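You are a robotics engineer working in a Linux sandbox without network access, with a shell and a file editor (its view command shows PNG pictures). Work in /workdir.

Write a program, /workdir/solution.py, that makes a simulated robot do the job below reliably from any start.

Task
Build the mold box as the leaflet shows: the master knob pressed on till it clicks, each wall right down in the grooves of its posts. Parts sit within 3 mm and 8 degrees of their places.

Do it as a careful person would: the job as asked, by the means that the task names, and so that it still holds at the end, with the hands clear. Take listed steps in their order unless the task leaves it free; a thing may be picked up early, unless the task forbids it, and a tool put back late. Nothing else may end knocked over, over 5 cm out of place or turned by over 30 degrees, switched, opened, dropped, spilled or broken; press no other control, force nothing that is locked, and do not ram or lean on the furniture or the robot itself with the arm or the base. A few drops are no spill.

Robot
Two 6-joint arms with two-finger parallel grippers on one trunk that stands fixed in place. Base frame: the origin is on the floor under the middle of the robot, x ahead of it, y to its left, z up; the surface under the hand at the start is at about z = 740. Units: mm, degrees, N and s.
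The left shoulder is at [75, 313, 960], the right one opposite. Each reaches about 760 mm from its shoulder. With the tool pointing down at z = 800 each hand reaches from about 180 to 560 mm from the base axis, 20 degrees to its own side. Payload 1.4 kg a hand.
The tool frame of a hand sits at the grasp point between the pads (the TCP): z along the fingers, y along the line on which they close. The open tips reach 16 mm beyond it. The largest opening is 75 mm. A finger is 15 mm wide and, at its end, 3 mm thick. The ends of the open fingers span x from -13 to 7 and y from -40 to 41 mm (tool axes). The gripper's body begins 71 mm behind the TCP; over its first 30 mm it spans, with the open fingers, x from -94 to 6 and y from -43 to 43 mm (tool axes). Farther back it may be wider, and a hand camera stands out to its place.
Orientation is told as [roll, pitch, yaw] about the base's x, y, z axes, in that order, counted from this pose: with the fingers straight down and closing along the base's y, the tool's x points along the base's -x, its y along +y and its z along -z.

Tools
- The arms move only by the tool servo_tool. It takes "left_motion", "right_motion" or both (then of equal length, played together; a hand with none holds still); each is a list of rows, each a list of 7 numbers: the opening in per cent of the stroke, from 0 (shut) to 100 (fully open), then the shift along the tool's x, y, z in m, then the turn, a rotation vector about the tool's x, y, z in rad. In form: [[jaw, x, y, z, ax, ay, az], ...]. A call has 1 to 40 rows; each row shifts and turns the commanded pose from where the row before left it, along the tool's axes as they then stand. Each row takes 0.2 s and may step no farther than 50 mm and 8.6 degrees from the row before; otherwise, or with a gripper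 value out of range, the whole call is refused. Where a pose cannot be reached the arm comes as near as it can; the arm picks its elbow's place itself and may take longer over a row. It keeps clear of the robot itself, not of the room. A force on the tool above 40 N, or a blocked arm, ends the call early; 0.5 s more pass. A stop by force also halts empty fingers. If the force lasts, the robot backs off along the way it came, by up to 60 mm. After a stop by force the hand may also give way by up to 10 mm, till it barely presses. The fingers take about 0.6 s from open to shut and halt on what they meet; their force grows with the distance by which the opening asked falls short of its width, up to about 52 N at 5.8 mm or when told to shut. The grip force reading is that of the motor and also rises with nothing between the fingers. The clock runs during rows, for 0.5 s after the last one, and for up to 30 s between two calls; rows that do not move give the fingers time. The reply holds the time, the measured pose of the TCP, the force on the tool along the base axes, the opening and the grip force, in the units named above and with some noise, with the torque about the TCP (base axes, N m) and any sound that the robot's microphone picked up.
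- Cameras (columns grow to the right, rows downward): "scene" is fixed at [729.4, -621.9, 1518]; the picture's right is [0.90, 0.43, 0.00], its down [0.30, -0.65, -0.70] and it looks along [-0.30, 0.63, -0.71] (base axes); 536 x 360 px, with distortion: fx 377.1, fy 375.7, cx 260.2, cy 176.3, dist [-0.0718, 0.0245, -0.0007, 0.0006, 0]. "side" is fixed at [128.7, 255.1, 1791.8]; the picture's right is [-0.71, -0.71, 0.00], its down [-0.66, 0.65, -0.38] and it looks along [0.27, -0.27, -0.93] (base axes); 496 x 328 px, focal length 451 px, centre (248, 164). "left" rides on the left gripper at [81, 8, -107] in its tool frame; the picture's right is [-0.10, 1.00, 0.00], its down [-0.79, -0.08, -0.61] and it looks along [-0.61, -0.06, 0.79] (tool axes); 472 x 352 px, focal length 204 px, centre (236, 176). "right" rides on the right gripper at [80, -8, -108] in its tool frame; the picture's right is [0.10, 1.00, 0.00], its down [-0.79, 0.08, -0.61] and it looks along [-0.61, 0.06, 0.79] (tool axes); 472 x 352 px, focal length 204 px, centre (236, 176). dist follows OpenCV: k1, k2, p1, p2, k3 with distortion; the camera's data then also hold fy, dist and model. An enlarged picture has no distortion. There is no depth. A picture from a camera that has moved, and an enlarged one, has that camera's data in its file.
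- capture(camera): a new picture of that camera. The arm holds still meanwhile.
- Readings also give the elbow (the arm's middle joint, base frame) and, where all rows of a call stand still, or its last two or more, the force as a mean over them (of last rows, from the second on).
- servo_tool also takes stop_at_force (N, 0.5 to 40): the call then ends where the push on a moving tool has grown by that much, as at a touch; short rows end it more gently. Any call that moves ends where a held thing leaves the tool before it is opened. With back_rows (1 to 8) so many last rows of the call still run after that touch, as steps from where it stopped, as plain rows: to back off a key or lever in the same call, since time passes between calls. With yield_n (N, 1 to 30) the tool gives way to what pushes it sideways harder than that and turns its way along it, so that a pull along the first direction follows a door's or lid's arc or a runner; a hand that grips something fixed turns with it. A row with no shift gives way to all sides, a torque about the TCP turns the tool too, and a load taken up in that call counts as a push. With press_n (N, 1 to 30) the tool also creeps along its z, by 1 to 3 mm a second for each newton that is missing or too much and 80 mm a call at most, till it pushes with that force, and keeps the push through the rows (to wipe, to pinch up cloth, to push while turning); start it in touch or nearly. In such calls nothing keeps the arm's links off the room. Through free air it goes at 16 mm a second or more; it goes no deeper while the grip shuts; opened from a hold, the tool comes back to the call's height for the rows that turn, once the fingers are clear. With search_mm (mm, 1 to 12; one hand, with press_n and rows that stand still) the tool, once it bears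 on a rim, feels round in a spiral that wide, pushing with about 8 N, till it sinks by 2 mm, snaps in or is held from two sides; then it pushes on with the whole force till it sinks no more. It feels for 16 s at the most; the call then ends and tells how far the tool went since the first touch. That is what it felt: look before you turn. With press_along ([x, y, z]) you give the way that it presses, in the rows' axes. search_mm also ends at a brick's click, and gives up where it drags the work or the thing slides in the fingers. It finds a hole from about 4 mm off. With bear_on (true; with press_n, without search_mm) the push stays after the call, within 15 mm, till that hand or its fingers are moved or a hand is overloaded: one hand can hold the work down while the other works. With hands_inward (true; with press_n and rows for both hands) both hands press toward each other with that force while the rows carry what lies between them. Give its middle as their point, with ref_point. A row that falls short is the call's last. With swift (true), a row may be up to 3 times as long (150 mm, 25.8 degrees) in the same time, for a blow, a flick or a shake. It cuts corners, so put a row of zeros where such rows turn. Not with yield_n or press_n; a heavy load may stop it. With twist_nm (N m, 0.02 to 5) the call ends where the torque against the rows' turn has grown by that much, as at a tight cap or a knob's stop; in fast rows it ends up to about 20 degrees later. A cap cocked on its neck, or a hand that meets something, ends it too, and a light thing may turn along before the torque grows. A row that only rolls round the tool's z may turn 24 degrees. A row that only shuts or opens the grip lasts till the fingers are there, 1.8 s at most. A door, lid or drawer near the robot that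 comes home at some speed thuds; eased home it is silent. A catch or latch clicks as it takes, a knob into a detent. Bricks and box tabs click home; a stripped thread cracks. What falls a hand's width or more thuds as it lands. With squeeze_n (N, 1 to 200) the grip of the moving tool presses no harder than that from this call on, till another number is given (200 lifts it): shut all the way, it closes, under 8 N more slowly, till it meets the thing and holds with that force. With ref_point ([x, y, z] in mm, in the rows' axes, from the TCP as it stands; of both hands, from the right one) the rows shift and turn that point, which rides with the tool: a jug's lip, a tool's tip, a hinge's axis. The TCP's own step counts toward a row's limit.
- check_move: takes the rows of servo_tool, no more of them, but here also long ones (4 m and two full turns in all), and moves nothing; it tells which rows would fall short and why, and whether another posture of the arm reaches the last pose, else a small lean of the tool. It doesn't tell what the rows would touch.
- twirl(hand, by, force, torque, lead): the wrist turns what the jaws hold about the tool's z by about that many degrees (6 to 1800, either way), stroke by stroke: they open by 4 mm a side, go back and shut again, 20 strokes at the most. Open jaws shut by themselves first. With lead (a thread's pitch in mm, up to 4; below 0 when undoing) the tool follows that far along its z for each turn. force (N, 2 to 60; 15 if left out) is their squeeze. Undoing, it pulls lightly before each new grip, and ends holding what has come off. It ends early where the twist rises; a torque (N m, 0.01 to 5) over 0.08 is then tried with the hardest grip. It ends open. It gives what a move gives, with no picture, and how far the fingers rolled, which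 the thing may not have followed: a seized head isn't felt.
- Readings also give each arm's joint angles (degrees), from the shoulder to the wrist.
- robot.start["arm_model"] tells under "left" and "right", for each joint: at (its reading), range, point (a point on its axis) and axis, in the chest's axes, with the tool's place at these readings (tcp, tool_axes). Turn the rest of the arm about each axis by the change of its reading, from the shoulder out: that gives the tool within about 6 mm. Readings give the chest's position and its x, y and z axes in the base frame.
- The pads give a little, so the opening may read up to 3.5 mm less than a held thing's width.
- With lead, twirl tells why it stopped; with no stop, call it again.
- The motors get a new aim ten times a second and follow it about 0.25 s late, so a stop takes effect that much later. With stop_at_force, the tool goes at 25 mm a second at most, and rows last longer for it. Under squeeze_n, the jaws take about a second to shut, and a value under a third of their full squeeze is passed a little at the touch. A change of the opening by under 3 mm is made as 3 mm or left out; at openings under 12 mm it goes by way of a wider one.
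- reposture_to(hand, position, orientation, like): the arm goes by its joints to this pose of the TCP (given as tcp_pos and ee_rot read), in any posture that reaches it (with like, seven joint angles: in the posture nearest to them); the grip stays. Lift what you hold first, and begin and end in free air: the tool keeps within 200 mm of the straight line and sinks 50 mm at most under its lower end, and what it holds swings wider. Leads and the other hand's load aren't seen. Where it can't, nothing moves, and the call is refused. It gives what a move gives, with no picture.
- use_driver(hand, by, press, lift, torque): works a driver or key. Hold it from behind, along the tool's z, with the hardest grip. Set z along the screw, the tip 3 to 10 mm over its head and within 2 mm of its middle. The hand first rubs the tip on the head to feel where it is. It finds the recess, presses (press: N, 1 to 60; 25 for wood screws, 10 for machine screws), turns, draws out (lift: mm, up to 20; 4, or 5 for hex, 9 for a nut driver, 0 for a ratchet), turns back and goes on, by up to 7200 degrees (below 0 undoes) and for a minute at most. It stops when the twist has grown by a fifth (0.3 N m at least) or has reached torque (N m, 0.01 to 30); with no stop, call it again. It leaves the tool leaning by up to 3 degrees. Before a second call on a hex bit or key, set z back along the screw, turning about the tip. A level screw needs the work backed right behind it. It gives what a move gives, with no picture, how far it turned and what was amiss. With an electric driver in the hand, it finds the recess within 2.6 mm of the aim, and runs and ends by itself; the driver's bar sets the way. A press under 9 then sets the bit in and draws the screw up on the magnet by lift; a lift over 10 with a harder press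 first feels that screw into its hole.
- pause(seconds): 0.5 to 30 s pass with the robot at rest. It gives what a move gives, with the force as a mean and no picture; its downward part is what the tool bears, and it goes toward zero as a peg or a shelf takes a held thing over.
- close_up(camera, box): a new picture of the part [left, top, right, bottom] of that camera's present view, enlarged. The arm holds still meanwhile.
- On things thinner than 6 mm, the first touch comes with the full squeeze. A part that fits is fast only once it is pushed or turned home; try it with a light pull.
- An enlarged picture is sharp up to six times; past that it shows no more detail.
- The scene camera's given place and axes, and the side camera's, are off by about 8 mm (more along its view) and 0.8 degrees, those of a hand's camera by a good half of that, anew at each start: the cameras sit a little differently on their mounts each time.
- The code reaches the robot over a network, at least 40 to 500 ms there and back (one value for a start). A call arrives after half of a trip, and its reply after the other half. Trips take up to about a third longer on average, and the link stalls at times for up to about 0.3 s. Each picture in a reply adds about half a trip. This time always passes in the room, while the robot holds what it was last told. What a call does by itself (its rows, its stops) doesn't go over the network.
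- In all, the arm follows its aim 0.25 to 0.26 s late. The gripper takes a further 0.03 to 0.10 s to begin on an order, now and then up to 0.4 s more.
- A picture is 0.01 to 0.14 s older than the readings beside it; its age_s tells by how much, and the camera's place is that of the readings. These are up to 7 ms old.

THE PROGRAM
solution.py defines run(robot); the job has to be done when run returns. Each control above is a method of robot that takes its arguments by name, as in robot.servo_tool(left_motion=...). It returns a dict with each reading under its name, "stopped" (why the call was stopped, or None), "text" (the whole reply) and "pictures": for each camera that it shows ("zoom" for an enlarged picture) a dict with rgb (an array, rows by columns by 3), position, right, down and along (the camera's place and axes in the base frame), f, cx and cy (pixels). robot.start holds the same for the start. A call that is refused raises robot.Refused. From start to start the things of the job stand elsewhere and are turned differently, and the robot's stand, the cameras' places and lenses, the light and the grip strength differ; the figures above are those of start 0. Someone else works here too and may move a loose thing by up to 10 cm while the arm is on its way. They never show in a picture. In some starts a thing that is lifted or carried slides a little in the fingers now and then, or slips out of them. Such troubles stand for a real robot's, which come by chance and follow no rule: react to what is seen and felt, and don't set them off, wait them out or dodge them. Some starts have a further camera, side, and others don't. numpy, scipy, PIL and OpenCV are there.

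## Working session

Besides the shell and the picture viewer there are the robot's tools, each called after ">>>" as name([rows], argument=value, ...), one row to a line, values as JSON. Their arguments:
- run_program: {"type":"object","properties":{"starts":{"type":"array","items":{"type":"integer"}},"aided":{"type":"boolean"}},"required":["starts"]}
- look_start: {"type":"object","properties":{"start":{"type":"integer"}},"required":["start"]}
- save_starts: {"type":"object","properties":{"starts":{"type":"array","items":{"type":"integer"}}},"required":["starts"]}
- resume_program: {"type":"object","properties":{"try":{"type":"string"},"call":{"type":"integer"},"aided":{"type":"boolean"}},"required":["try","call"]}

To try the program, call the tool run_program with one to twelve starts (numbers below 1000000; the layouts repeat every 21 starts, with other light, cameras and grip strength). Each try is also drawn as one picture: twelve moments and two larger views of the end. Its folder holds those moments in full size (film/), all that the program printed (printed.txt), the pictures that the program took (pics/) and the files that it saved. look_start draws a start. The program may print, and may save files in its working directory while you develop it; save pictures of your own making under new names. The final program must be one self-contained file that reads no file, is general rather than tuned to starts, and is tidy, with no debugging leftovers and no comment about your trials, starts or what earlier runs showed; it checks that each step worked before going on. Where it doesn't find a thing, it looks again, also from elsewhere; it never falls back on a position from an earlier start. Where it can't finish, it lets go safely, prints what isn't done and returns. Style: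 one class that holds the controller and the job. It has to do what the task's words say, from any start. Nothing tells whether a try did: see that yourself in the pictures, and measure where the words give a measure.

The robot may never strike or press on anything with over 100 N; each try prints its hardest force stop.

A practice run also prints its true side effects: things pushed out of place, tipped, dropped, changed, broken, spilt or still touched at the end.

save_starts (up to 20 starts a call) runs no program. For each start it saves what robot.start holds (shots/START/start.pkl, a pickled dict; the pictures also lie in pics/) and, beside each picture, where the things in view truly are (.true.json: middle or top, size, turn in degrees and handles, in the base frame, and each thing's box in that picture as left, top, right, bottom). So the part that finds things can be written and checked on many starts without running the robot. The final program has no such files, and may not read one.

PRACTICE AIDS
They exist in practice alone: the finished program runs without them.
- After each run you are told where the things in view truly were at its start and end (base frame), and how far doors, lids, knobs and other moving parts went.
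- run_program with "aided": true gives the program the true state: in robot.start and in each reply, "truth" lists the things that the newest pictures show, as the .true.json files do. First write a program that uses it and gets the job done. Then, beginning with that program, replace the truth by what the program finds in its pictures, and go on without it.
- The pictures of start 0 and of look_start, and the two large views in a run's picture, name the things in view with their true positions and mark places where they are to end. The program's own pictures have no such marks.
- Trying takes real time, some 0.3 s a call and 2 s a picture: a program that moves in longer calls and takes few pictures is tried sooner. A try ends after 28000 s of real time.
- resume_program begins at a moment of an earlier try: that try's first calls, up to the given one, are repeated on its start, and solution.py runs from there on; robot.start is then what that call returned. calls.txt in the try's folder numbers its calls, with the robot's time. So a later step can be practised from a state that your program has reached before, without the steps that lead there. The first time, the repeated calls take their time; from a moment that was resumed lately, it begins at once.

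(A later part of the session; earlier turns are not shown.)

>>> run_program(starts=[312,313,314,315,316,317,318,319,320,328,333,334])

```text
start 312: the program ran to its end; ended at 774 s after 400 calls; force stops 0; side effects: none; picture: runs/042_start312/film.png
truly, at the start (base frame, mm): corner post middle [441.0, -9.0, 765.0], turned 151.0 degrees; corner post middle [501.0, -121.0, 765.0], turned -65.0 degrees; corner post middle [498.0, -231.0, 765.0], turned -167.0 degrees; corner post middle [673.0, -318.0, 765.0], turned -97.0 degrees; long mold wall middle [422.0, 231.0, 769.0], turned -95.0 degrees; short mold wall middle [466.0, 227.0, 769.0], turned -95.0 degrees; long mold wall middle [510.0, 223.0, 769.0], turned -95.0 degrees; short mold wall middle [554.0, 219.0, 769.0], turned -95.0 degrees; master knob middle [595.0, -104.0, 755.0], turned 72.0 degrees; wall holder middle [488.0, 225.0, 748.0], turned -95.0 degrees
truly, at the end (base frame, mm): corner post middle [609.0, 102.0, 777.0], turned 180.0 degrees; corner post middle [529.0, -2.0, 777.0], turned 3.0 degrees; corner post middle [609.0, -2.0, 777.0], turned 89.0 degrees; corner post middle [529.0, 102.0, 777.0], turned -90.0 degrees; long mold wall middle [529.0, 51.0, 777.0], turned -90.0 degrees; short mold wall middle [570.0, -1.0, 777.0], turned 0.0 degrees; long mold wall middle [609.0, 51.0, 777.0], turned -90.0 degrees; short mold wall middle [569.0, 102.0, 777.0], turned 0.0 degrees; master knob middle [569.0, 50.0, 767.0], turned 59.0 degrees; wall holder middle [484.0, 226.0, 748.0], turned -95.0 degrees
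The mold box is built.

start 313: the program ran to its end; ended at 877 s after 451 calls; force stops 0; side effects: none; picture: runs/042_start313/film.png
truly, at the start (base frame, mm): corner post middle [395.0, 54.0, 765.0], turned -170.0 degrees; corner post middle [485.0, -167.0, 765.0], turned 148.0 degrees; corner post middle [703.0, -136.0, 765.0], turned -77.0 degrees; corner post middle [758.0, -108.0, 765.0], turned -160.0 degrees; long mold wall middle [381.0, 371.0, 769.0], turned -124.0 degrees; short mold wall middle [417.0, 347.0, 769.0], turned -124.0 degrees; long mold wall middle [454.0, 322.0, 769.0], turned -124.0 degrees; short mold wall middle [491.0, 298.0, 769.0], turned -124.0 degrees; master knob middle [531.0, -38.0, 755.0], turned -93.0 degrees; wall holder middle [436.0, 334.0, 748.0], turned -124.0 degrees
truly, at the end (base frame, mm): corner post middle [559.0, 152.0, 777.0], turned 178.0 degrees; corner post middle [559.0, 48.0, 777.0], turned 90.0 degrees; corner post middle [479.0, 48.0, 777.0], turned 2.0 degrees; corner post middle [479.0, 152.0, 777.0], turned -89.0 degrees; long mold wall middle [479.0, 101.0, 777.0], turned 90.0 degrees; short mold wall middle [518.0, 153.0, 777.0], turned -180.0 degrees; long mold wall middle [559.0, 101.0, 777.0], turned 90.0 degrees; short mold wall middle [520.0, 49.0, 777.0], turned -180.0 degrees; master knob middle [519.0, 100.0, 767.0], turned -28.0 degrees; wall holder middle [432.0, 337.0, 748.0], turned -123.0 degrees
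The mold box is built.

start 314: the program ran to its end; ended at 780 s after 450 calls; force stops 0; side effects: none; picture: runs/042_start314/film.png
truly, at the start (base frame, mm): corner post middle [458.0, -146.0, 765.0], turned 20.0 degrees; corner post middle [595.0, -186.0, 765.0], turned -162.0 degrees; corner post middle [601.0, -293.0, 765.0], turned 150.0 degrees; corner post middle [544.0, -362.0, 765.0], turned 76.0 degrees; long mold wall middle [360.0, 275.0, 769.0], turned -109.0 degrees; short mold wall middle [401.0, 261.0, 769.0], turned -109.0 degrees; long mold wall middle [443.0, 247.0, 769.0], turned -109.0 degrees; short mold wall middle [485.0, 233.0, 769.0], turned -109.0 degrees; master knob middle [542.0, -82.0, 755.0], turned -97.0 degrees; wall holder middle [422.0, 254.0, 748.0], turned -109.0 degrees
truly, at the end (base frame, mm): corner post middle [479.0, -2.0, 777.0], turned 1.0 degrees; corner post middle [479.0, 102.0, 777.0], turned -90.0 degrees; corner post middle [559.0, -2.0, 777.0], turned 88.0 degrees; corner post middle [559.0, 102.0, 777.0], turned 179.0 degrees; long mold wall middle [559.0, 51.0, 777.0], turned 90.0 degrees; short mold wall middle [520.0, 102.0, 777.0], turned -180.0 degrees; long mold wall middle [479.0, 51.0, 777.0], turned -90.0 degrees; short mold wall middle [519.0, -1.0, 777.0], turned -180.0 degrees; master knob middle [519.0, 50.0, 767.0], turned -88.0 degrees; wall holder middle [422.0, 254.0, 748.0], turned -108.0 degrees
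The mold box is built.

start 315: the program ran to its end; ended at 737 s after 406 calls; force stops 0; side effects: none; picture: runs/042_start315/film.png
truly, at the start (base frame, mm): corner post middle [370.0, -3.0, 765.0], turned 109.0 degrees; corner post middle [462.0, -73.0, 765.0], turned -79.0 degrees; corner post middle [415.0, -132.0, 765.0], turned 91.0 degrees; corner post middle [613.0, -291.0, 765.0], turned 82.0 degrees; long mold wall middle [367.0, 267.0, 769.0], turned -72.0 degrees; short mold wall middle [409.0, 281.0, 769.0], turned -72.0 degrees; long mold wall middle [451.0, 294.0, 769.0], turned -72.0 degrees; short mold wall middle [493.0, 307.0, 769.0], turned -72.0 degrees; master knob middle [618.0, -132.0, 755.0], turned 66.0 degrees; wall holder middle [430.0, 287.0, 748.0], turned -72.0 degrees
truly, at the end (base frame, mm): corner post middle [479.0, -2.0, 777.0], turned 2.0 degrees; corner post middle [479.0, 102.0, 777.0], turned -88.0 degrees; corner post middle [559.0, 102.0, 777.0], turned 178.0 degrees; corner post middle [559.0, -2.0, 777.0], turned 88.0 degrees; long mold wall middle [559.0, 51.0, 777.0], turned -90.0 degrees; short mold wall middle [519.0, 103.0, 777.0], turned 0.0 degrees; long mold wall middle [479.0, 50.0, 777.0], turned -90.0 degrees; short mold wall middle [519.0, -1.0, 777.0], turned 0.0 degrees; master knob middle [519.0, 50.0, 767.0], turned 92.0 degrees; wall holder middle [430.0, 287.0, 748.0], turned -72.0 degrees
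The mold box is built.

start 316: the program ran to its end; ended at 753 s after 435 calls; force stops 0; side effects: none; picture: runs/042_start316/film.png
truly, at the start (base frame, mm): corner post middle [405.0, -132.0, 765.0], turned 66.0 degrees; corner post middle [629.0, -159.0, 765.0], turned 16.0 degrees; corner post middle [466.0, -162.0, 765.0], turned 160.0 degrees; corner post middle [399.0, -267.0, 765.0], turned -5.0 degrees; long mold wall middle [365.0, 223.0, 769.0], turned -78.0 degrees; short mold wall middle [408.0, 232.0, 769.0], turned -78.0 degrees; long mold wall middle [451.0, 241.0, 769.0], turned -78.0 degrees; short mold wall middle [494.0, 250.0, 769.0], turned -78.0 degrees; master knob middle [588.0, -81.0, 755.0], turned -9.0 degrees; wall holder middle [429.0, 236.0, 748.0], turned -78.0 degrees
truly, at the end (base frame, mm): corner post middle [559.0, 102.0, 777.0], turned 179.0 degrees; corner post middle [479.0, -2.0, 777.0], turned 0.0 degrees; corner post middle [479.0, 102.0, 777.0], turned -89.0 degrees; corner post middle [559.0, -2.0, 777.0], turned 87.0 degrees; long mold wall middle [559.0, 51.0, 777.0], turned -90.0 degrees; short mold wall middle [519.0, -2.0, 777.0], turned 1.0 degrees; long mold wall middle [479.0, 50.0, 777.0], turned -90.0 degrees; short mold wall middle [519.0, 102.0, 777.0], turned 0.0 degrees; master knob middle [519.0, 50.0, 767.0], turned 1.0 degrees; wall holder middle [429.0, 236.0, 748.0], turned -78.0 degrees
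The mold box is built.

start 317: the program ran to its end; ended at 735 s after 401 calls; force stops 0; side effects: none; picture: runs/042_start317/film.png
truly, at the start (base frame, mm): corner post middle [393.0, -33.0, 765.0], turned 162.0 degrees; corner post middle [458.0, -128.0, 765.0], turned -143.0 degrees; corner post middle [510.0, -342.0, 765.0], turned 30.0 degrees; corner post middle [610.0, -270.0, 765.0], turned -127.0 degrees; long mold wall middle [374.0, 216.0, 769.0], turned -57.0 degrees; short mold wall middle [411.0, 239.0, 769.0], turned -57.0 degrees; long mold wall middle [448.0, 263.0, 769.0], turned -57.0 degrees; short mold wall middle [485.0, 287.0, 769.0], turned -57.0 degrees; master knob middle [620.0, -124.0, 755.0], turned -33.0 degrees; wall holder middle [430.0, 251.0, 748.0], turned -57.0 degrees
truly, at the end (base frame, mm): corner post middle [559.0, 52.0, 777.0], turned 179.0 degrees; corner post middle [479.0, -52.0, 777.0], turned 3.0 degrees; corner post middle [559.0, -52.0, 777.0], turned 90.0 degrees; corner post middle [479.0, 52.0, 777.0], turned -90.0 degrees; long mold wall middle [559.0, 0.0, 777.0], turned -90.0 degrees; short mold wall middle [520.0, -51.0, 777.0], turned 0.0 degrees; long mold wall middle [479.0, 1.0, 777.0], turned -90.0 degrees; short mold wall middle [520.0, 52.0, 777.0], turned 0.0 degrees; master knob middle [519.0, 0.0, 767.0], turned -71.0 degrees; wall holder middle [427.0, 250.0, 748.0], turned -57.0 degrees
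The mold box is built.

start 318: the program ran to its end; ended at 713 s after 395 calls; force stops 0; side effects: none; picture: runs/042_start318/film.png
truly, at the start (base frame, mm): corner post middle [422.0, -189.0, 765.0], turned -74.0 degrees; corner post middle [639.0, -326.0, 765.0], turned 65.0 degrees; corner post middle [692.0, -248.0, 765.0], turned 51.0 degrees; corner post middle [469.0, -277.0, 765.0], turned -26.0 degrees; long mold wall middle [365.0, 149.0, 769.0], turned -91.0 degrees; short mold wall middle [409.0, 148.0, 769.0], turned -91.0 degrees; long mold wall middle [453.0, 148.0, 769.0], turned -91.0 degrees; short mold wall middle [497.0, 147.0, 769.0], turned -91.0 degrees; master knob middle [562.0, -213.0, 755.0], turned 121.0 degrees; wall holder middle [431.0, 148.0, 748.0], turned -91.0 degrees
truly, at the end (base frame, mm): corner post middle [559.0, 2.0, 777.0], turned 180.0 degrees; corner post middle [559.0, -102.0, 777.0], turned 89.0 degrees; corner post middle [479.0, -102.0, 777.0], turned 0.0 degrees; corner post middle [479.0, 2.0, 777.0], turned -88.0 degrees; long mold wall middle [559.0, -50.0, 777.0], turned -90.0 degrees; short mold wall middle [518.0, -101.0, 777.0], turned 180.0 degrees; long mold wall middle [479.0, -50.0, 777.0], turned -90.0 degrees; short mold wall middle [520.0, 2.0, 777.0], turned 0.0 degrees; master knob middle [519.0, -50.0, 767.0], turned 107.0 degrees; wall holder middle [429.0, 147.0, 748.0], turned -91.0 degrees
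The mold box is built.

start 319: the program ran to its end; ended at 260 s after 128 calls; force stops 0; side effects: none; picture: runs/042_start319/film.png
truly, at the start (base frame, mm): corner post middle [503.0, -234.0, 765.0], turned 145.0 degrees; corner post middle [514.0, -182.0, 765.0], turned 119.0 degrees; corner post middle [404.0, -369.0, 765.0], turned -14.0 degrees; corner post middle [552.0, -335.0, 765.0], turned -27.0 degrees; long mold wall middle [438.0, 235.0, 769.0], turned -101.0 degrees; short mold wall middle [481.0, 226.0, 769.0], turned -101.0 degrees; long mold wall middle [524.0, 217.0, 769.0], turned -101.0 degrees; short mold wall middle [567.0, 209.0, 769.0], turned -101.0 degrees; master knob middle [679.0, -114.0, 755.0], turned -79.0 degrees; wall holder middle [502.0, 222.0, 748.0], turned -101.0 degrees
truly, at the end (base frame, mm): corner post middle [503.0, -234.0, 765.0], turned 145.0 degrees; corner post middle [514.0, -182.0, 765.0], turned 119.0 degrees; corner post middle [404.0, -369.0, 765.0], turned -14.0 degrees; corner post middle [552.0, -335.0, 765.0], turned -27.0 degrees; long mold wall middle [438.0, 235.0, 769.0], turned -101.0 degrees; short mold wall middle [481.0, 226.0, 769.0], turned -101.0 degrees; long mold wall middle [524.0, 217.0, 769.0], turned -101.0 degrees; short mold wall middle [567.0, 209.0, 769.0], turned -101.0 degrees; master knob middle [708.0, -40.0, 755.0], turned -79.0 degrees; wall holder middle [502.0, 222.0, 748.0], turned -101.0 degrees
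Not done: a knob is not in its place; a post is not in its place; a post is not in its place; a post is not in its place; a post is not in its place; a long wall is not in its place; a long wall is not in its place; a short wall is not in its place; a short wall is not in its place. Last setback: no knob can be reached.

start 320: the program ran to its end; ended at 865 s after 397 calls; force stops 0; side effects: none; picture: runs/042_start320/film.png
truly, at the start (base frame, mm): corner post middle [423.0, -43.0, 765.0], turned -31.0 degrees; corner post middle [615.0, -154.0, 765.0], turned 42.0 degrees; corner post middle [538.0, -174.0, 765.0], turned -105.0 degrees; corner post middle [526.0, -253.0, 765.0], turned -58.0 degrees; long mold wall middle [378.0, 243.0, 769.0], turned -117.0 degrees; short mold wall middle [417.0, 223.0, 769.0], turned -117.0 degrees; long mold wall middle [457.0, 203.0, 769.0], turned -117.0 degrees; short mold wall middle [496.0, 183.0, 769.0], turned -117.0 degrees; master knob middle [677.0, -100.0, 755.0], turned 162.0 degrees; wall holder middle [437.0, 213.0, 748.0], turned -117.0 degrees
truly, at the end (base frame, mm): corner post middle [479.0, 52.0, 777.0], turned -90.0 degrees; corner post middle [479.0, -52.0, 777.0], turned 3.0 degrees; corner post middle [559.0, 52.0, 777.0], turned 178.0 degrees; corner post middle [559.0, -52.0, 777.0], turned 90.0 degrees; long mold wall middle [479.0, 1.0, 777.0], turned 90.0 degrees; short mold wall middle [520.0, -51.0, 777.0], turned 180.0 degrees; long mold wall middle [559.0, 0.0, 777.0], turned 90.0 degrees; short mold wall middle [519.0, 52.0, 777.0], turned -180.0 degrees; master knob middle [519.0, 0.0, 767.0], turned -148.0 degrees; wall holder middle [437.0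, 213.0, 748.0], turned -117.0 degrees
The mold box is built.

start 328: the program ran to its end; ended at 681 s after 388 calls; force stops 0; side effects: none; picture: runs/042_start328/film.png
truly, at the start (base frame, mm): corner post middle [377.0, -230.0, 765.0], turned 110.0 degrees; corner post middle [627.0, -224.0, 765.0], turned 0.0 degrees; corner post middle [465.0, -398.0, 765.0], turned -92.0 degrees; corner post middle [583.0, -510.0, 765.0], turned 95.0 degrees; long mold wall middle [472.0, 114.0, 769.0], turned -92.0 degrees; short mold wall middle [516.0, 113.0, 769.0], turned -92.0 degrees; long mold wall middle [560.0, 111.0, 769.0], turned -92.0 degrees; short mold wall middle [604.0, 110.0, 769.0], turned -92.0 degrees; master knob middle [498.0, -280.0, 755.0], turned 166.0 degrees; wall holder middle [538.0, 112.0, 748.0], turned -92.0 degrees
truly, at the end (base frame, mm): corner post middle [479.0, -48.0, 777.0], turned -90.0 degrees; corner post middle [559.0, -152.0, 777.0], turned 87.0 degrees; corner post middle [479.0, -152.0, 777.0], turned 3.0 degrees; corner post middle [559.0, -48.0, 777.0], turned 179.0 degrees; long mold wall middle [559.0, -99.0, 777.0], turned -90.0 degrees; short mold wall middle [519.0, -48.0, 777.0], turned 0.0 degrees; long mold wall middle [479.0, -99.0, 777.0], turned -90.0 degrees; short mold wall middle [519.0, -151.0, 777.0], turned 0.0 degrees; master knob middle [519.0, -100.0, 767.0], turned -177.0 degrees
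The mold box is built.

start 333: the program ran to its end; ended at 776 s after 417 calls; force stops 0; side effects: none; picture: runs/042_start333/film.png
truly, at the start (base frame, mm): corner post middle [441.0, -9.0, 765.0], turned 151.0 degrees; corner post middle [501.0, -121.0, 765.0], turned -65.0 degrees; corner post middle [498.0, -231.0, 765.0], turned -167.0 degrees; corner post middle [673.0, -318.0, 765.0], turned -97.0 degrees; long mold wall middle [422.0, 231.0, 769.0], turned -95.0 degrees; short mold wall middle [466.0, 227.0, 769.0], turned -95.0 degrees; long mold wall middle [510.0, 223.0, 769.0], turned -95.0 degrees; short mold wall middle [554.0, 219.0, 769.0], turned -95.0 degrees; master knob middle [595.0, -104.0, 755.0], turned 72.0 degrees; wall holder middle [488.0, 225.0, 748.0], turned -95.0 degrees
truly, at the end (base frame, mm): corner post middle [609.0, 102.0, 777.0], turned 177.0 degrees; corner post middle [529.0, -2.0, 777.0], turned 2.0 degrees; corner post middle [609.0, -2.0, 777.0], turned 88.0 degrees; corner post middle [529.0, 102.0, 777.0], turned -90.0 degrees; long mold wall middle [529.0, 50.0, 777.0], turned -90.0 degrees; short mold wall middle [569.0, -2.0, 777.0], turned 0.0 degrees; long mold wall middle [609.0, 50.0, 777.0], turned -89.0 degrees; short mold wall middle [568.0, 102.0, 777.0], turned 1.0 degrees; master knob middle [569.0, 50.0, 767.0], turned 152.0 degrees; wall holder middle [486.0, 226.0, 748.0], turned -95.0 degrees
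The mold box is built.

start 334: the program ran to its end; ended at 955 s after 450 calls; force stops 0; side effects: none; picture: runs/042_start334/film.png
truly, at the start (base frame, mm): corner post middle [395.0, 54.0, 765.0], turned -170.0 degrees; corner post middle [485.0, -167.0, 765.0], turned 148.0 degrees; corner post middle [703.0, -136.0, 765.0], turned -77.0 degrees; corner post middle [758.0, -108.0, 765.0], turned -160.0 degrees; long mold wall middle [381.0, 371.0, 769.0], turned -124.0 degrees; short mold wall middle [417.0, 347.0, 769.0], turned -124.0 degrees; long mold wall middle [454.0, 322.0, 769.0], turned -124.0 degrees; short mold wall middle [491.0, 298.0, 769.0], turned -124.0 degrees; master knob middle [531.0, -38.0, 755.0], turned -93.0 degrees; wall holder middle [436.0, 334.0, 748.0], turned -124.0 degrees
truly, at the end (base frame, mm): corner post middle [559.0, 152.0, 777.0], turned -180.0 degrees; corner post middle [559.0, 48.0, 777.0], turned 87.0 degrees; corner post middle [479.0, 48.0, 777.0], turned 3.0 degrees; corner post middle [479.0, 152.0, 777.0], turned -91.0 degrees; long mold wall middle [479.0, 101.0, 777.0], turned 90.0 degrees; short mold wall middle [520.0, 152.0, 777.0], turned -180.0 degrees; long mold wall middle [559.0, 101.0, 777.0], turned 90.0 degrees; short mold wall middle [519.0, 49.0, 777.0], turned -180.0 degrees; master knob middle [519.0, 100.0, 767.0], turned -117.0 degrees; wall holder middle [435.0, 335.0, 748.0], turned -123.0 degrees
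The mold box is built.
```

View /workdir/runs/042_start319/film.png

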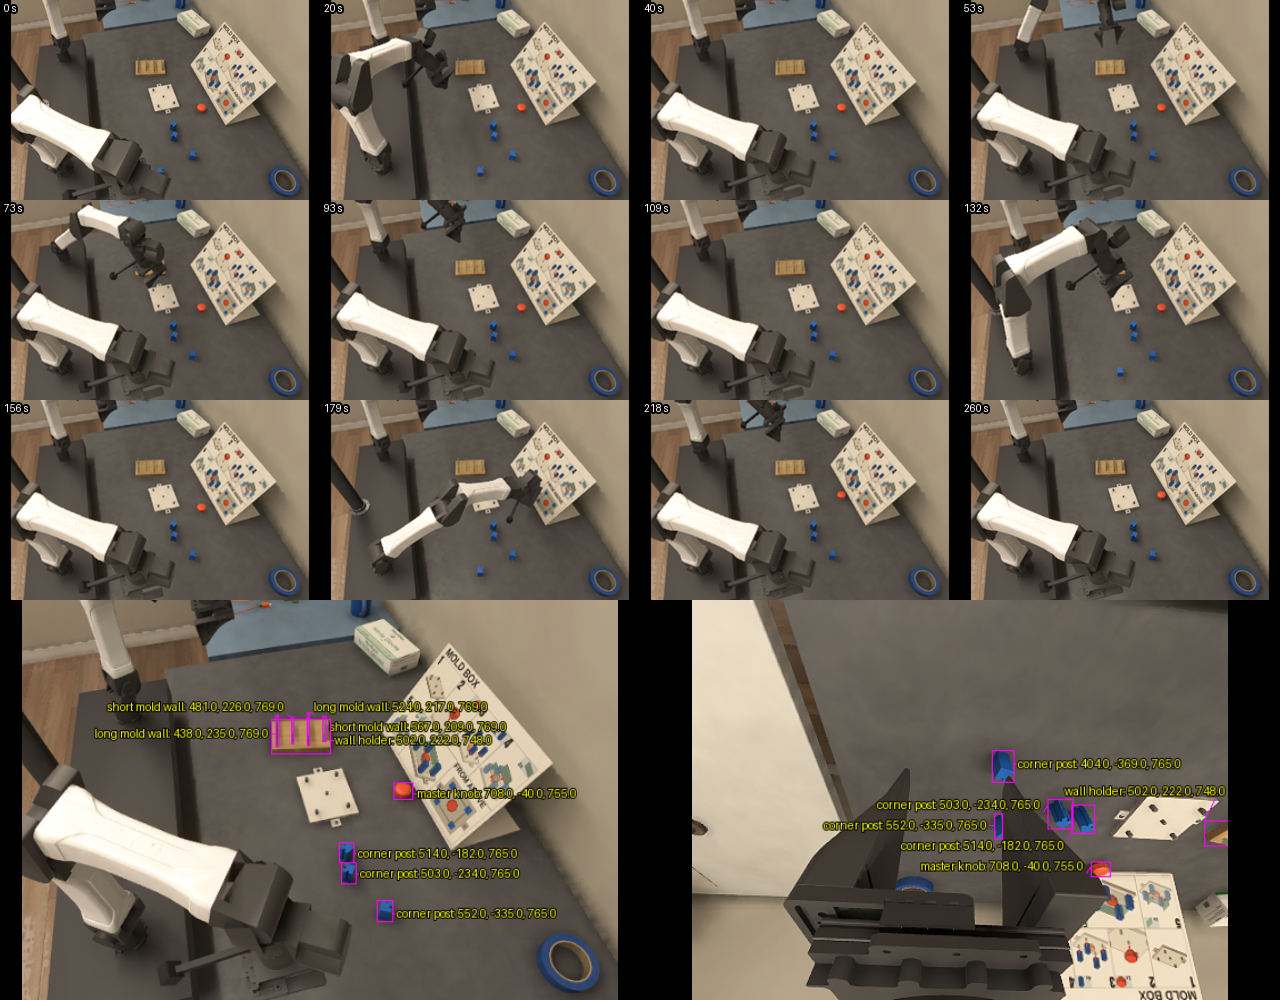

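```bash
cd /workdir && wc -l src/*.py && cat src/h_plan.py
```

```text
   196 src/a_geom.py
    81 src/b_arm.py
   286 src/c_vision.py
   220 src/d_models.py
   261 src/e_control.py
   160 src/f_see.py
   141 src/g_map.py
   130 src/h_plan.py
    52 src/i_hand.py
   117 src/j_pick.py
   300 src/k_place.py
    98 src/z_run.py
  2042 total

    # -- Planning -----------------------------------------------------------

    def strain(self, arm, tools):
        """What speaks against each tool pose, and the way down to it; infinite out of reach."""
        raised = np.array([tools, tools + pose_of(UP * STAND_OFF) - np.eye(4)])
        angles = backward(arm.root, raised) - arm.errors[:6] - arm.errors[6:12] * USUAL_TORQUES
        free = leeway(angles).min(axis=0)
        stretch = np.degrees(EASY_STRETCH - angles[..., 2].min(axis=0))
        camera = tools[:, :3, :3] @ arm.mount[:3, 3]
        steepness = np.degrees(np.arcsin(camera[:, 2] / np.linalg.norm(camera, axis=1)))
        cost = ((np.maximum(18 - free, 0) / 10) ** 2 + (np.maximum(stretch + 5, 0) / 7) ** 2
                + ((steepness - 35) / 30) ** 2)
        return np.where(free > 2, cost, np.inf)

    def grasp_costs(self, kind, poses, obstacles, spare):
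        """The cost of each grasp by each arm, for each pose of a part, the jaws spare mm wider."""
        grasps = GRASPS[kind]
        tools = (poses[:, None] @ grasps.poses).reshape(-1, 4, 4)
        widths = np.tile(grasps.widths, len(poses))
        costs = np.array([self.strain(arm, tools) for arm in self.arms])
        for width in np.unique(widths):
            rows = np.flatnonzero(np.isfinite(costs).any(axis=0) & (widths == width))
            room = self.room(tools[rows], min(width + spare, FULL_OPENING), obstacles)
            costs[:, rows] += np.where(room > 1, (np.maximum(8 - room, 0) / 4) ** 2, np.inf)
        return costs.reshape(2, len(poses), -1).transpose(1, 0, 2) + grasps.drawbacks / 2

    def blindness(self, kind, pose, thing):
        """By arm and grasp, the cost of a part at a pose being hidden from the hand's camera."""
        tools, solids = pose @ GRASPS[kind].poses, self.scene(thing).solids
        costs = np.zeros((2, len(tools)))
        for (index, arm), height in product(enumerate(self.arms), (0, STAND_OFF)):
            eyes = tools[:, :3, :3] @ arm.mount[:3, 3] + tools[:, :3, 3] + UP * height
            for point in apply(pose, kind.probes[0][::3]):
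                costs[index] += 0.4 * hidden(eyes, point, solids)
        return costs

    def pick_costs(self, thing):
        """The cost of taking a thing, by lean, arm and grasp; more where it was missed before."""
        kind, pose = thing.kind, self.place_of(thing)
        leans, drawbacks = map(np.array, zip(*LEANS[:len(LEANS) if kind in WALLS else 1]))
        costs = self.grasp_costs(kind, pose @ leans, self.obstacles(thing), PICK_SPARE)
        if kind not in WALLS:
            costs += self.blindness(kind, pose, thing)
        return costs + drawbacks[:, None, None] + self.mistrust(kind, pose)

    def mistrust(self, kind, pose):
        """By arm and grasp, the cost of trying again what did not work with a part at a pose."""
        tools = pose @ GRASPS[kind].poses
        costs = np.zeros((2, len(tools)))
        for index, tool in self.misses:
            alike = np.sum(tools[:, :3, :3] * tool[:3, :3], axis=(1, 2)) > 2.85
            costs[index] += 2 * alike * (np.linalg.norm(tools[:, :3, 3] - tool[:3, 3], axis=1) < 25)
        return costs

    def room(self, tools, opening, obstacles):
        """How much room the hand has at each pose and on its way down to it."""
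        fingers, body = hand_points(opening)
        room = np.full(len(tools), np.inf)
        for points, margin, heights in ((body, 4, (0,)), (fingers, 0, (0, 20))):
            for height in heights:
                free = room > 0
                raised = tools[free] + pose_of(UP * height) - np.eye(4)
                nearest = self.clearance(points, raised, obstacles, 8 + margin)
                room[free] = np.minimum(room[free], nearest - margin)
        return room

    def stages(self, obstacles):
        """Upright poses on free spots of the table, where a part can be taken anew."""
        x, y = np.meshgrid(np.arange(330, 520, 30), np.arange(-360, 361, 30))
        spots = np.c_[x.ravel(), y.ravel(), np.full(x.size, TABLE)]
        room = np.full(len(spots), 120.0)
        for kind, pose in obstacles:
            local = apply(inverse(pose), spots)[:, :2]
            outside = np.maximum(np.maximum(kind.low[:2] - local, local - kind.high[:2]), 0)
            room = np.minimum(room, np.linalg.norm(outside, axis=1))
        chosen = [spots[np.argmax(room - 0.15 * np.hypot(spots[:, 0] - 400, spots[:, 1] - y))]
                  for y in (-180, 0, 180)]
        return np.array([upright(spot, yaw) for spot in np.unique(chosen, axis=0)
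                         for yaw in range(0, 360, 30)])

    def goals(self, site, thing=None):
        """Where a part that is bound for a site may go next."""
        kind, obstacles = site.kind, self.obstacles(thing)
        seats = self.plate.pose @ site.poses
        direct = self.grasp_costs(kind, seats, obstacles, RELEASE_SPARE)
        direct += [self.mistrust(kind, seat) for seat in seats]
        if kind is POST:
            direct += self.blindness(kind, seats[0], thing)
        goals = [Goal(seat, np.eye(4), costs) for seat, costs in zip(seats, direct)]
        if kind in WALLS:
            for seat, (lean, drawback) in product(seats, LEANS[1:]):
                entered = shifted(seat, UP * (site.entry - TIPPED_DEPTH)) @ lean
                costs = self.grasp_costs(kind, entered[None], obstacles, RELEASE_SPARE)
                goals.append(Goal(seat, lean, costs[0] + 2 * drawback))
            return goals
        stages = self.stages(obstacles)
        staged = self.grasp_costs(kind, stages, obstacles, PICK_SPARE)
        staged += [self.mistrust(kind, stage) for stage in stages]
        onward = (staged + direct.min(axis=0)).min(axis=(1, 2)) + REGRASP_COST
        return goals + [Goal(seat, np.eye(4), costs + more)
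                        for seat, costs, more in zip(stages, staged, onward)]

    def plan(self, step):
        """Matches the loose parts to the empty sites; returns the best move for the step."""
        kind = step[0].kind
        sites = [site for other in STEPS for site in other
                 if site.kind is kind and not self.occupant(site)]
        loose = [thing for thing in self.known(kind) if thing.on is not self.plate]
        if not loose:
            raise Setback(f"no {kind.name} is to be seen")
        picks = np.array([self.pick_costs(thing).min(axis=0) for thing in loose])
        onward = [np.min([goal.costs for goal in self.goals(site)], axis=0) for site in sites]
        costs = picks[:, None] + np.array(onward)
        due = np.array([any(site is other for other in step) for site in sites])
        table = np.minimum(costs.min(axis=(2, 3)), 1e3) * np.where(due, 1.1, 1) - 2e3 * due
        row, column = min(zip(*linear_sum_assignment(table)), key=table.__getitem__)
        arm, grasp = np.unravel_index(costs[row, column].argmin(), picks.shape[1:])
        log("plan", kind.name, costs[row, column].min(), self.arms[arm].name, grasp)  # DBG
        if np.isinf(costs[row, column, arm, grasp]):
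            self.forget(loose[row].on or loose[row])
            raise Setback(f"no {kind.name} can be reached")
        return self.arms[arm], loose[row], grasp, sites[column]

    def occupant(self, site):
        """The part on a site, or None."""
        for thing in self.known(site.kind):
            if thing.on is self.plate and gap(thing.pose, site.poses[0])[0] < 10:
                return thing
        return None
```

```bash
cd /workdir && cat src/j_pick.py
```

```text
    # -- Taking a part ------------------------------------------------------

    def assembly(self, base, *without):
        """A thing and all that stands on it: the things, and their joint shape."""
        without += tuple(arm.held for arm in self.arms)
        parts = [thing for thing in self.things if thing.on is base and thing not in without]
        shape = joined([base.kind.shape] + [placed(part.kind.shape, part.pose) for part in parts])
        return [base] + parts, shape

    def sight_holder(self, arm, holder, pose, mm):
        """Where a hand sees the holder with its walls, within mm of a pose, or None."""
        things, shape = self.assembly(holder)
        view = self.look(arm, around(HOLDER, shifted(pose, UP * 20), 15 + mm))
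        screens = self.screens(arm, view, *things)
        reach = 1.5 * mm * view.f / gap(view.pose, pose)[0]
        rough = best_fit(view, HOLDER, [pose], (mm, mm, 2), (0.5, 0.5, mm / 2), screens, reach).pose
        fits = [fit_shape([view], shape, guess, believed(guess, (5, 5, 2), (0.5, 0.5, 2)), screens,
                          (10, 6, 4, 3, 2, 1.5)) for guess in (pose, rough)]
        fit = max(fits, key=merit_of)
        show("holder", view, shape, fit, screens)  # DBG
        return fit.pose if fit.support > 0.55 and fit.count > 60 else None

    def sight_part(self, arm, thing, pose, reaches):
        """Where a loose part is, as a hand near it sees it, or None.

        It is sought within each of the reaches in turn. The map is put right.
        """
        kind, base = thing.kind, thing.on or thing
        for mm in reaches:
            if thing.on:
                seen = self.sight_holder(arm, base, pose @ inverse(thing.pose), mm)
            else:
                turns = {POST: (0, 90, 180, 270), KNOB: (0, 15, -15)}[kind]
                guesses = [turned(pose, turn) for turn in turns]
                seen, sure = self.examine(arm, kind, guesses, mm, 8, thing) or (None, False)
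                if seen is not None and (kind is KNOB or not sure):
                    turn = 0 if kind is KNOB else wrapped(yaw_of(seen) - yaw_of(pose), 90)
                    seen = upright(seen[:3, 3], yaw_of(pose) + turn)
            if seen is not None:
                base.pose, seen = standing(seen), upright(seen[:3, 3], yaw_of(seen))
                log("part", kind.name, mm, difference(seen @ thing.pose if thing.on else seen, pose) * [1, 1, 1, 57.3, 57.3, 57.3])  # DBG
                return seen @ thing.pose if thing.on else seen
        return None

    def sight_neighbours(self, arm, thing, tool):
        """Looks again at the loose parts that a hand at a pose would come near."""
        points = apply(tool, np.vstack(hand_points(arm.jaw)))
        for other in self.known(KNOB) + self.known(POST):
            room = clearances(points, placed(other.kind.shape, other.pose).solids).min()
            if other is not thing and not other.on and room < 30:
                self.sight_part(arm, other, other.pose, (12,))

    def find_again(self, arm, thing, pose, reaches):
        """Where a part is now; one that has gone is struck off the map and sought anew."""
        pose = self.sight_part(arm, thing, pose, reaches)
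        if pose is None:
            self.forget(thing.on or thing)
            self.scan(arm)
            raise Setback(f"the {thing.kind.name} is not where it was")
        return pose

    def fit_held(self, arm, views, tool, screens):
        """Fits the part in a hand, which may have slid down or swung between the pads."""
        kind, down = arm.held.kind, -tool[2, :3] * [1, 0, 1]
        best = Fit(tool @ arm.hold, np.zeros((6, 6)), 0.0, 0)
        for swing, slid in product((0, 7, -7, 14, -14), (0, 3, -3, 6, 9, 12, 15, 18, 22, -7)):
            slip = pose_of(down * slid, rotation([0, np.radians(swing), 0]))
            for turn in (0, 15, -15) if kind is KNOB else (0,):
                guess = turned(tool @ slip @ squared(arm.hold, kind), turn)
                fit = fit_shape(views, kind.shape, guess, believed_held(guess, tool, kind), screens,
                                (10, 6, 4, 3, 2, 2))
                best = max(best, fit, key=lambda fit: fit.support * (fit.count > 30))
            if best.support > 0.78:
                break
        return best

    def holding(self, arm):
        """Whether the jaws stand as far apart as their part is wide."""
        return abs(self.opening(arm) + 1 - GRASPS[arm.held.kind].widths[arm.grasp]) < 2.2

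    def feasible(self, arm, thing, grasp, lean):
        """Whether a grasp still serves to take a thing and to put it down."""
        index = self.arms.index(arm)
        onward = min(goal.costs[index, grasp] for goal in self.goals(arm.site, thing))
        return np.isfinite(self.pick_costs(thing)[lean, index, grasp] + onward)

    def pick(self, arm, thing, grasp):
        """Takes a part, looking at it from above and once more before the jaws shut."""
        kind, index = thing.kind, self.arms.index(arm)
        lean = self.pick_costs(thing)[:, index, grasp].argmin()
        hand = LEANS[lean][0] @ GRASPS[kind].poses[grasp]
        arm.jaw = min(GRASPS[kind].widths[grasp] + PICK_SPARE, FULL_OPENING)
        expected = self.place_of(thing)
        self.misses.append((index, expected @ hand))
        self.travel(arm, shifted(expected @ hand, UP * STAND_OFF))
        pose = self.find_again(arm, thing, expected, (10, 30))
        self.sight_neighbours(arm, thing, pose @ hand)
        self.scan(arm)
        if (thing not in self.things or not near(pose, expected, 20, 12)
                or not self.feasible(arm, thing, grasp, lean)):
            self.misses.pop()
            raise Setback(f"the {kind.name} cannot be taken as planned")
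        self.come_down(arm, shifted(pose @ hand, UP * 30), afresh=True)
        self.settle(arm, pose @ hand, 1.5)
        expected, pose = pose, self.find_again(arm, thing, pose, (3, 10))
        if not near(pose, expected, 8, 12) or not self.feasible(arm, thing, grasp, lean):
            raise Setback(f"the {kind.name} has been moved")
        if not near(self.tool(arm), pose @ hand, 2, 2):
            self.settle(arm, pose @ hand, 1.5)
        self.set_jaw(arm, 0)
        log("grip", self.opening(arm), self.reply[arm.name + "_grasp_force"], difference(self.tool(arm), pose @ hand)[:3])  # DBG
        arm.held, arm.hold, arm.grasp = thing, squared(inverse(self.tool(arm)) @ pose, kind), grasp
        if not self.holding(arm):
            raise Setback(f"the {kind.name} was missed")
        self.misses.pop()
        self.rise(arm, STAND_OFF)
```

```bash
cd /workdir && cat src/z_run.py
```

```text
    # -- The job ------------------------------------------------------------

    def recover(self):
        """Brings both hands into free air; a part lost over its site may have fallen into place."""
        for arm in self.arms:
            if arm.held and not self.holding(arm):
                log("LOST", arm.held.kind.name, self.tool(arm)[:3, 3], self.opening(arm))  # DBG
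                if gap(self.tool(arm) @ arm.hold, self.plate.pose @ arm.site.poses[0])[0] < 70:
                    self.leave_on_site(arm)
                else:
                    self.forget(arm.held)
                    self.let_go(arm)
            if self.tool(arm)[2, 3] < TABLE + 110:
                self.rise(arm, STAND_OFF)

    def empty_sites(self):
        """The empty sites of the first step that has any."""
        steps = ([site for site in step if not self.occupant(site)] for step in STEPS)
        return next(filter(None, steps), [])

    def progress(self):
        """How many parts are on the plate."""
        return sum(thing.on is self.plate for thing in self.things) if self.plate else 0

    def advance(self):
        """Does the next thing that is due."""
        for arm in self.arms:
            if not arm.learnt:
                return self.learn_arm(arm)
            if arm.held:
                return self.place(arm)
        if self.unchecked:
            self.check(self.unchecked[0])
        elif self.empty_sites():
            self.survey()
            arm, thing, grasp, arm.site = self.plan(self.empty_sites())
            self.pick(arm, thing, grasp)
        else:
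            self.overlook(0)
            self.unchecked = self.known(POST) + self.known(LONG_WALL) + self.known(SHORT_WALL)
            self.inspected = True

    def left_undone(self):
        """What remains to be done, in words."""
        empty = [site for step in STEPS for site in step if not self.occupant(site)]
        return ([f"a {site.kind.name} is not in its place" for site in empty]
                + [f"a {thing.kind.name} is not seen to be right down" for thing in self.unchecked])

    def lay_aside(self, arm):
        """Puts what a hand holds on a free spot of the table."""
        obstacles = self.obstacles()
        stages = self.stages(obstacles)
        costs = self.grasp_costs(arm.held.kind, stages, obstacles, RELEASE_SPARE)
        arm.lean = np.eye(4)
        costs += [self.mistrust(arm.held.kind, stage) for stage in stages]
        stage = stages[costs[:, self.arms.index(arm), arm.grasp].argmin()]
        self.misses.append((self.arms.index(arm), stage @ GRASPS[arm.held.kind].poses[arm.grasp]))
        self.set_down(arm, stage)

    def withdraw(self, arm):
        """Leaves a hand empty and clear of the work."""
        for attempt in range(4):
            try:
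                self.recover()
                if arm.held and attempt < 3:
                    self.lay_aside(arm)
                elif arm.held:
                    self.let_go(arm)
                return self.park(arm)
            except self.failures as setback:
                print(f"While withdrawing, {setback}.")

    def build(self):
        """Does step after step, trying again after a setback, till done or out of patience."""
        wear, setback = Counter(), None
        while (self.left_undone() or not self.inspected) and wear[self.progress()] < PATIENCE:
            wear[self.progress()] += SETBACK_WEAR if setback else 1
            try:
                if setback:
                    self.recover()
                checkpoint(self)  # DBG
                self.advance()
                setback = None
            except self.failures as error:
                setback = str(error)
                log("SETBACK", setback)  # DBG
        print("wear", [wear[n] for n in range(10)])  # DBG
        for arm in self.arms:
            self.withdraw(arm)
        if self.left_undone():
            print(f"Not done: {'; '.join(self.left_undone())}. Last setback: {setback}.")
        else:
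            print("The mold box is built.")


def run(robot):
    MoldBox(robot).build()
```

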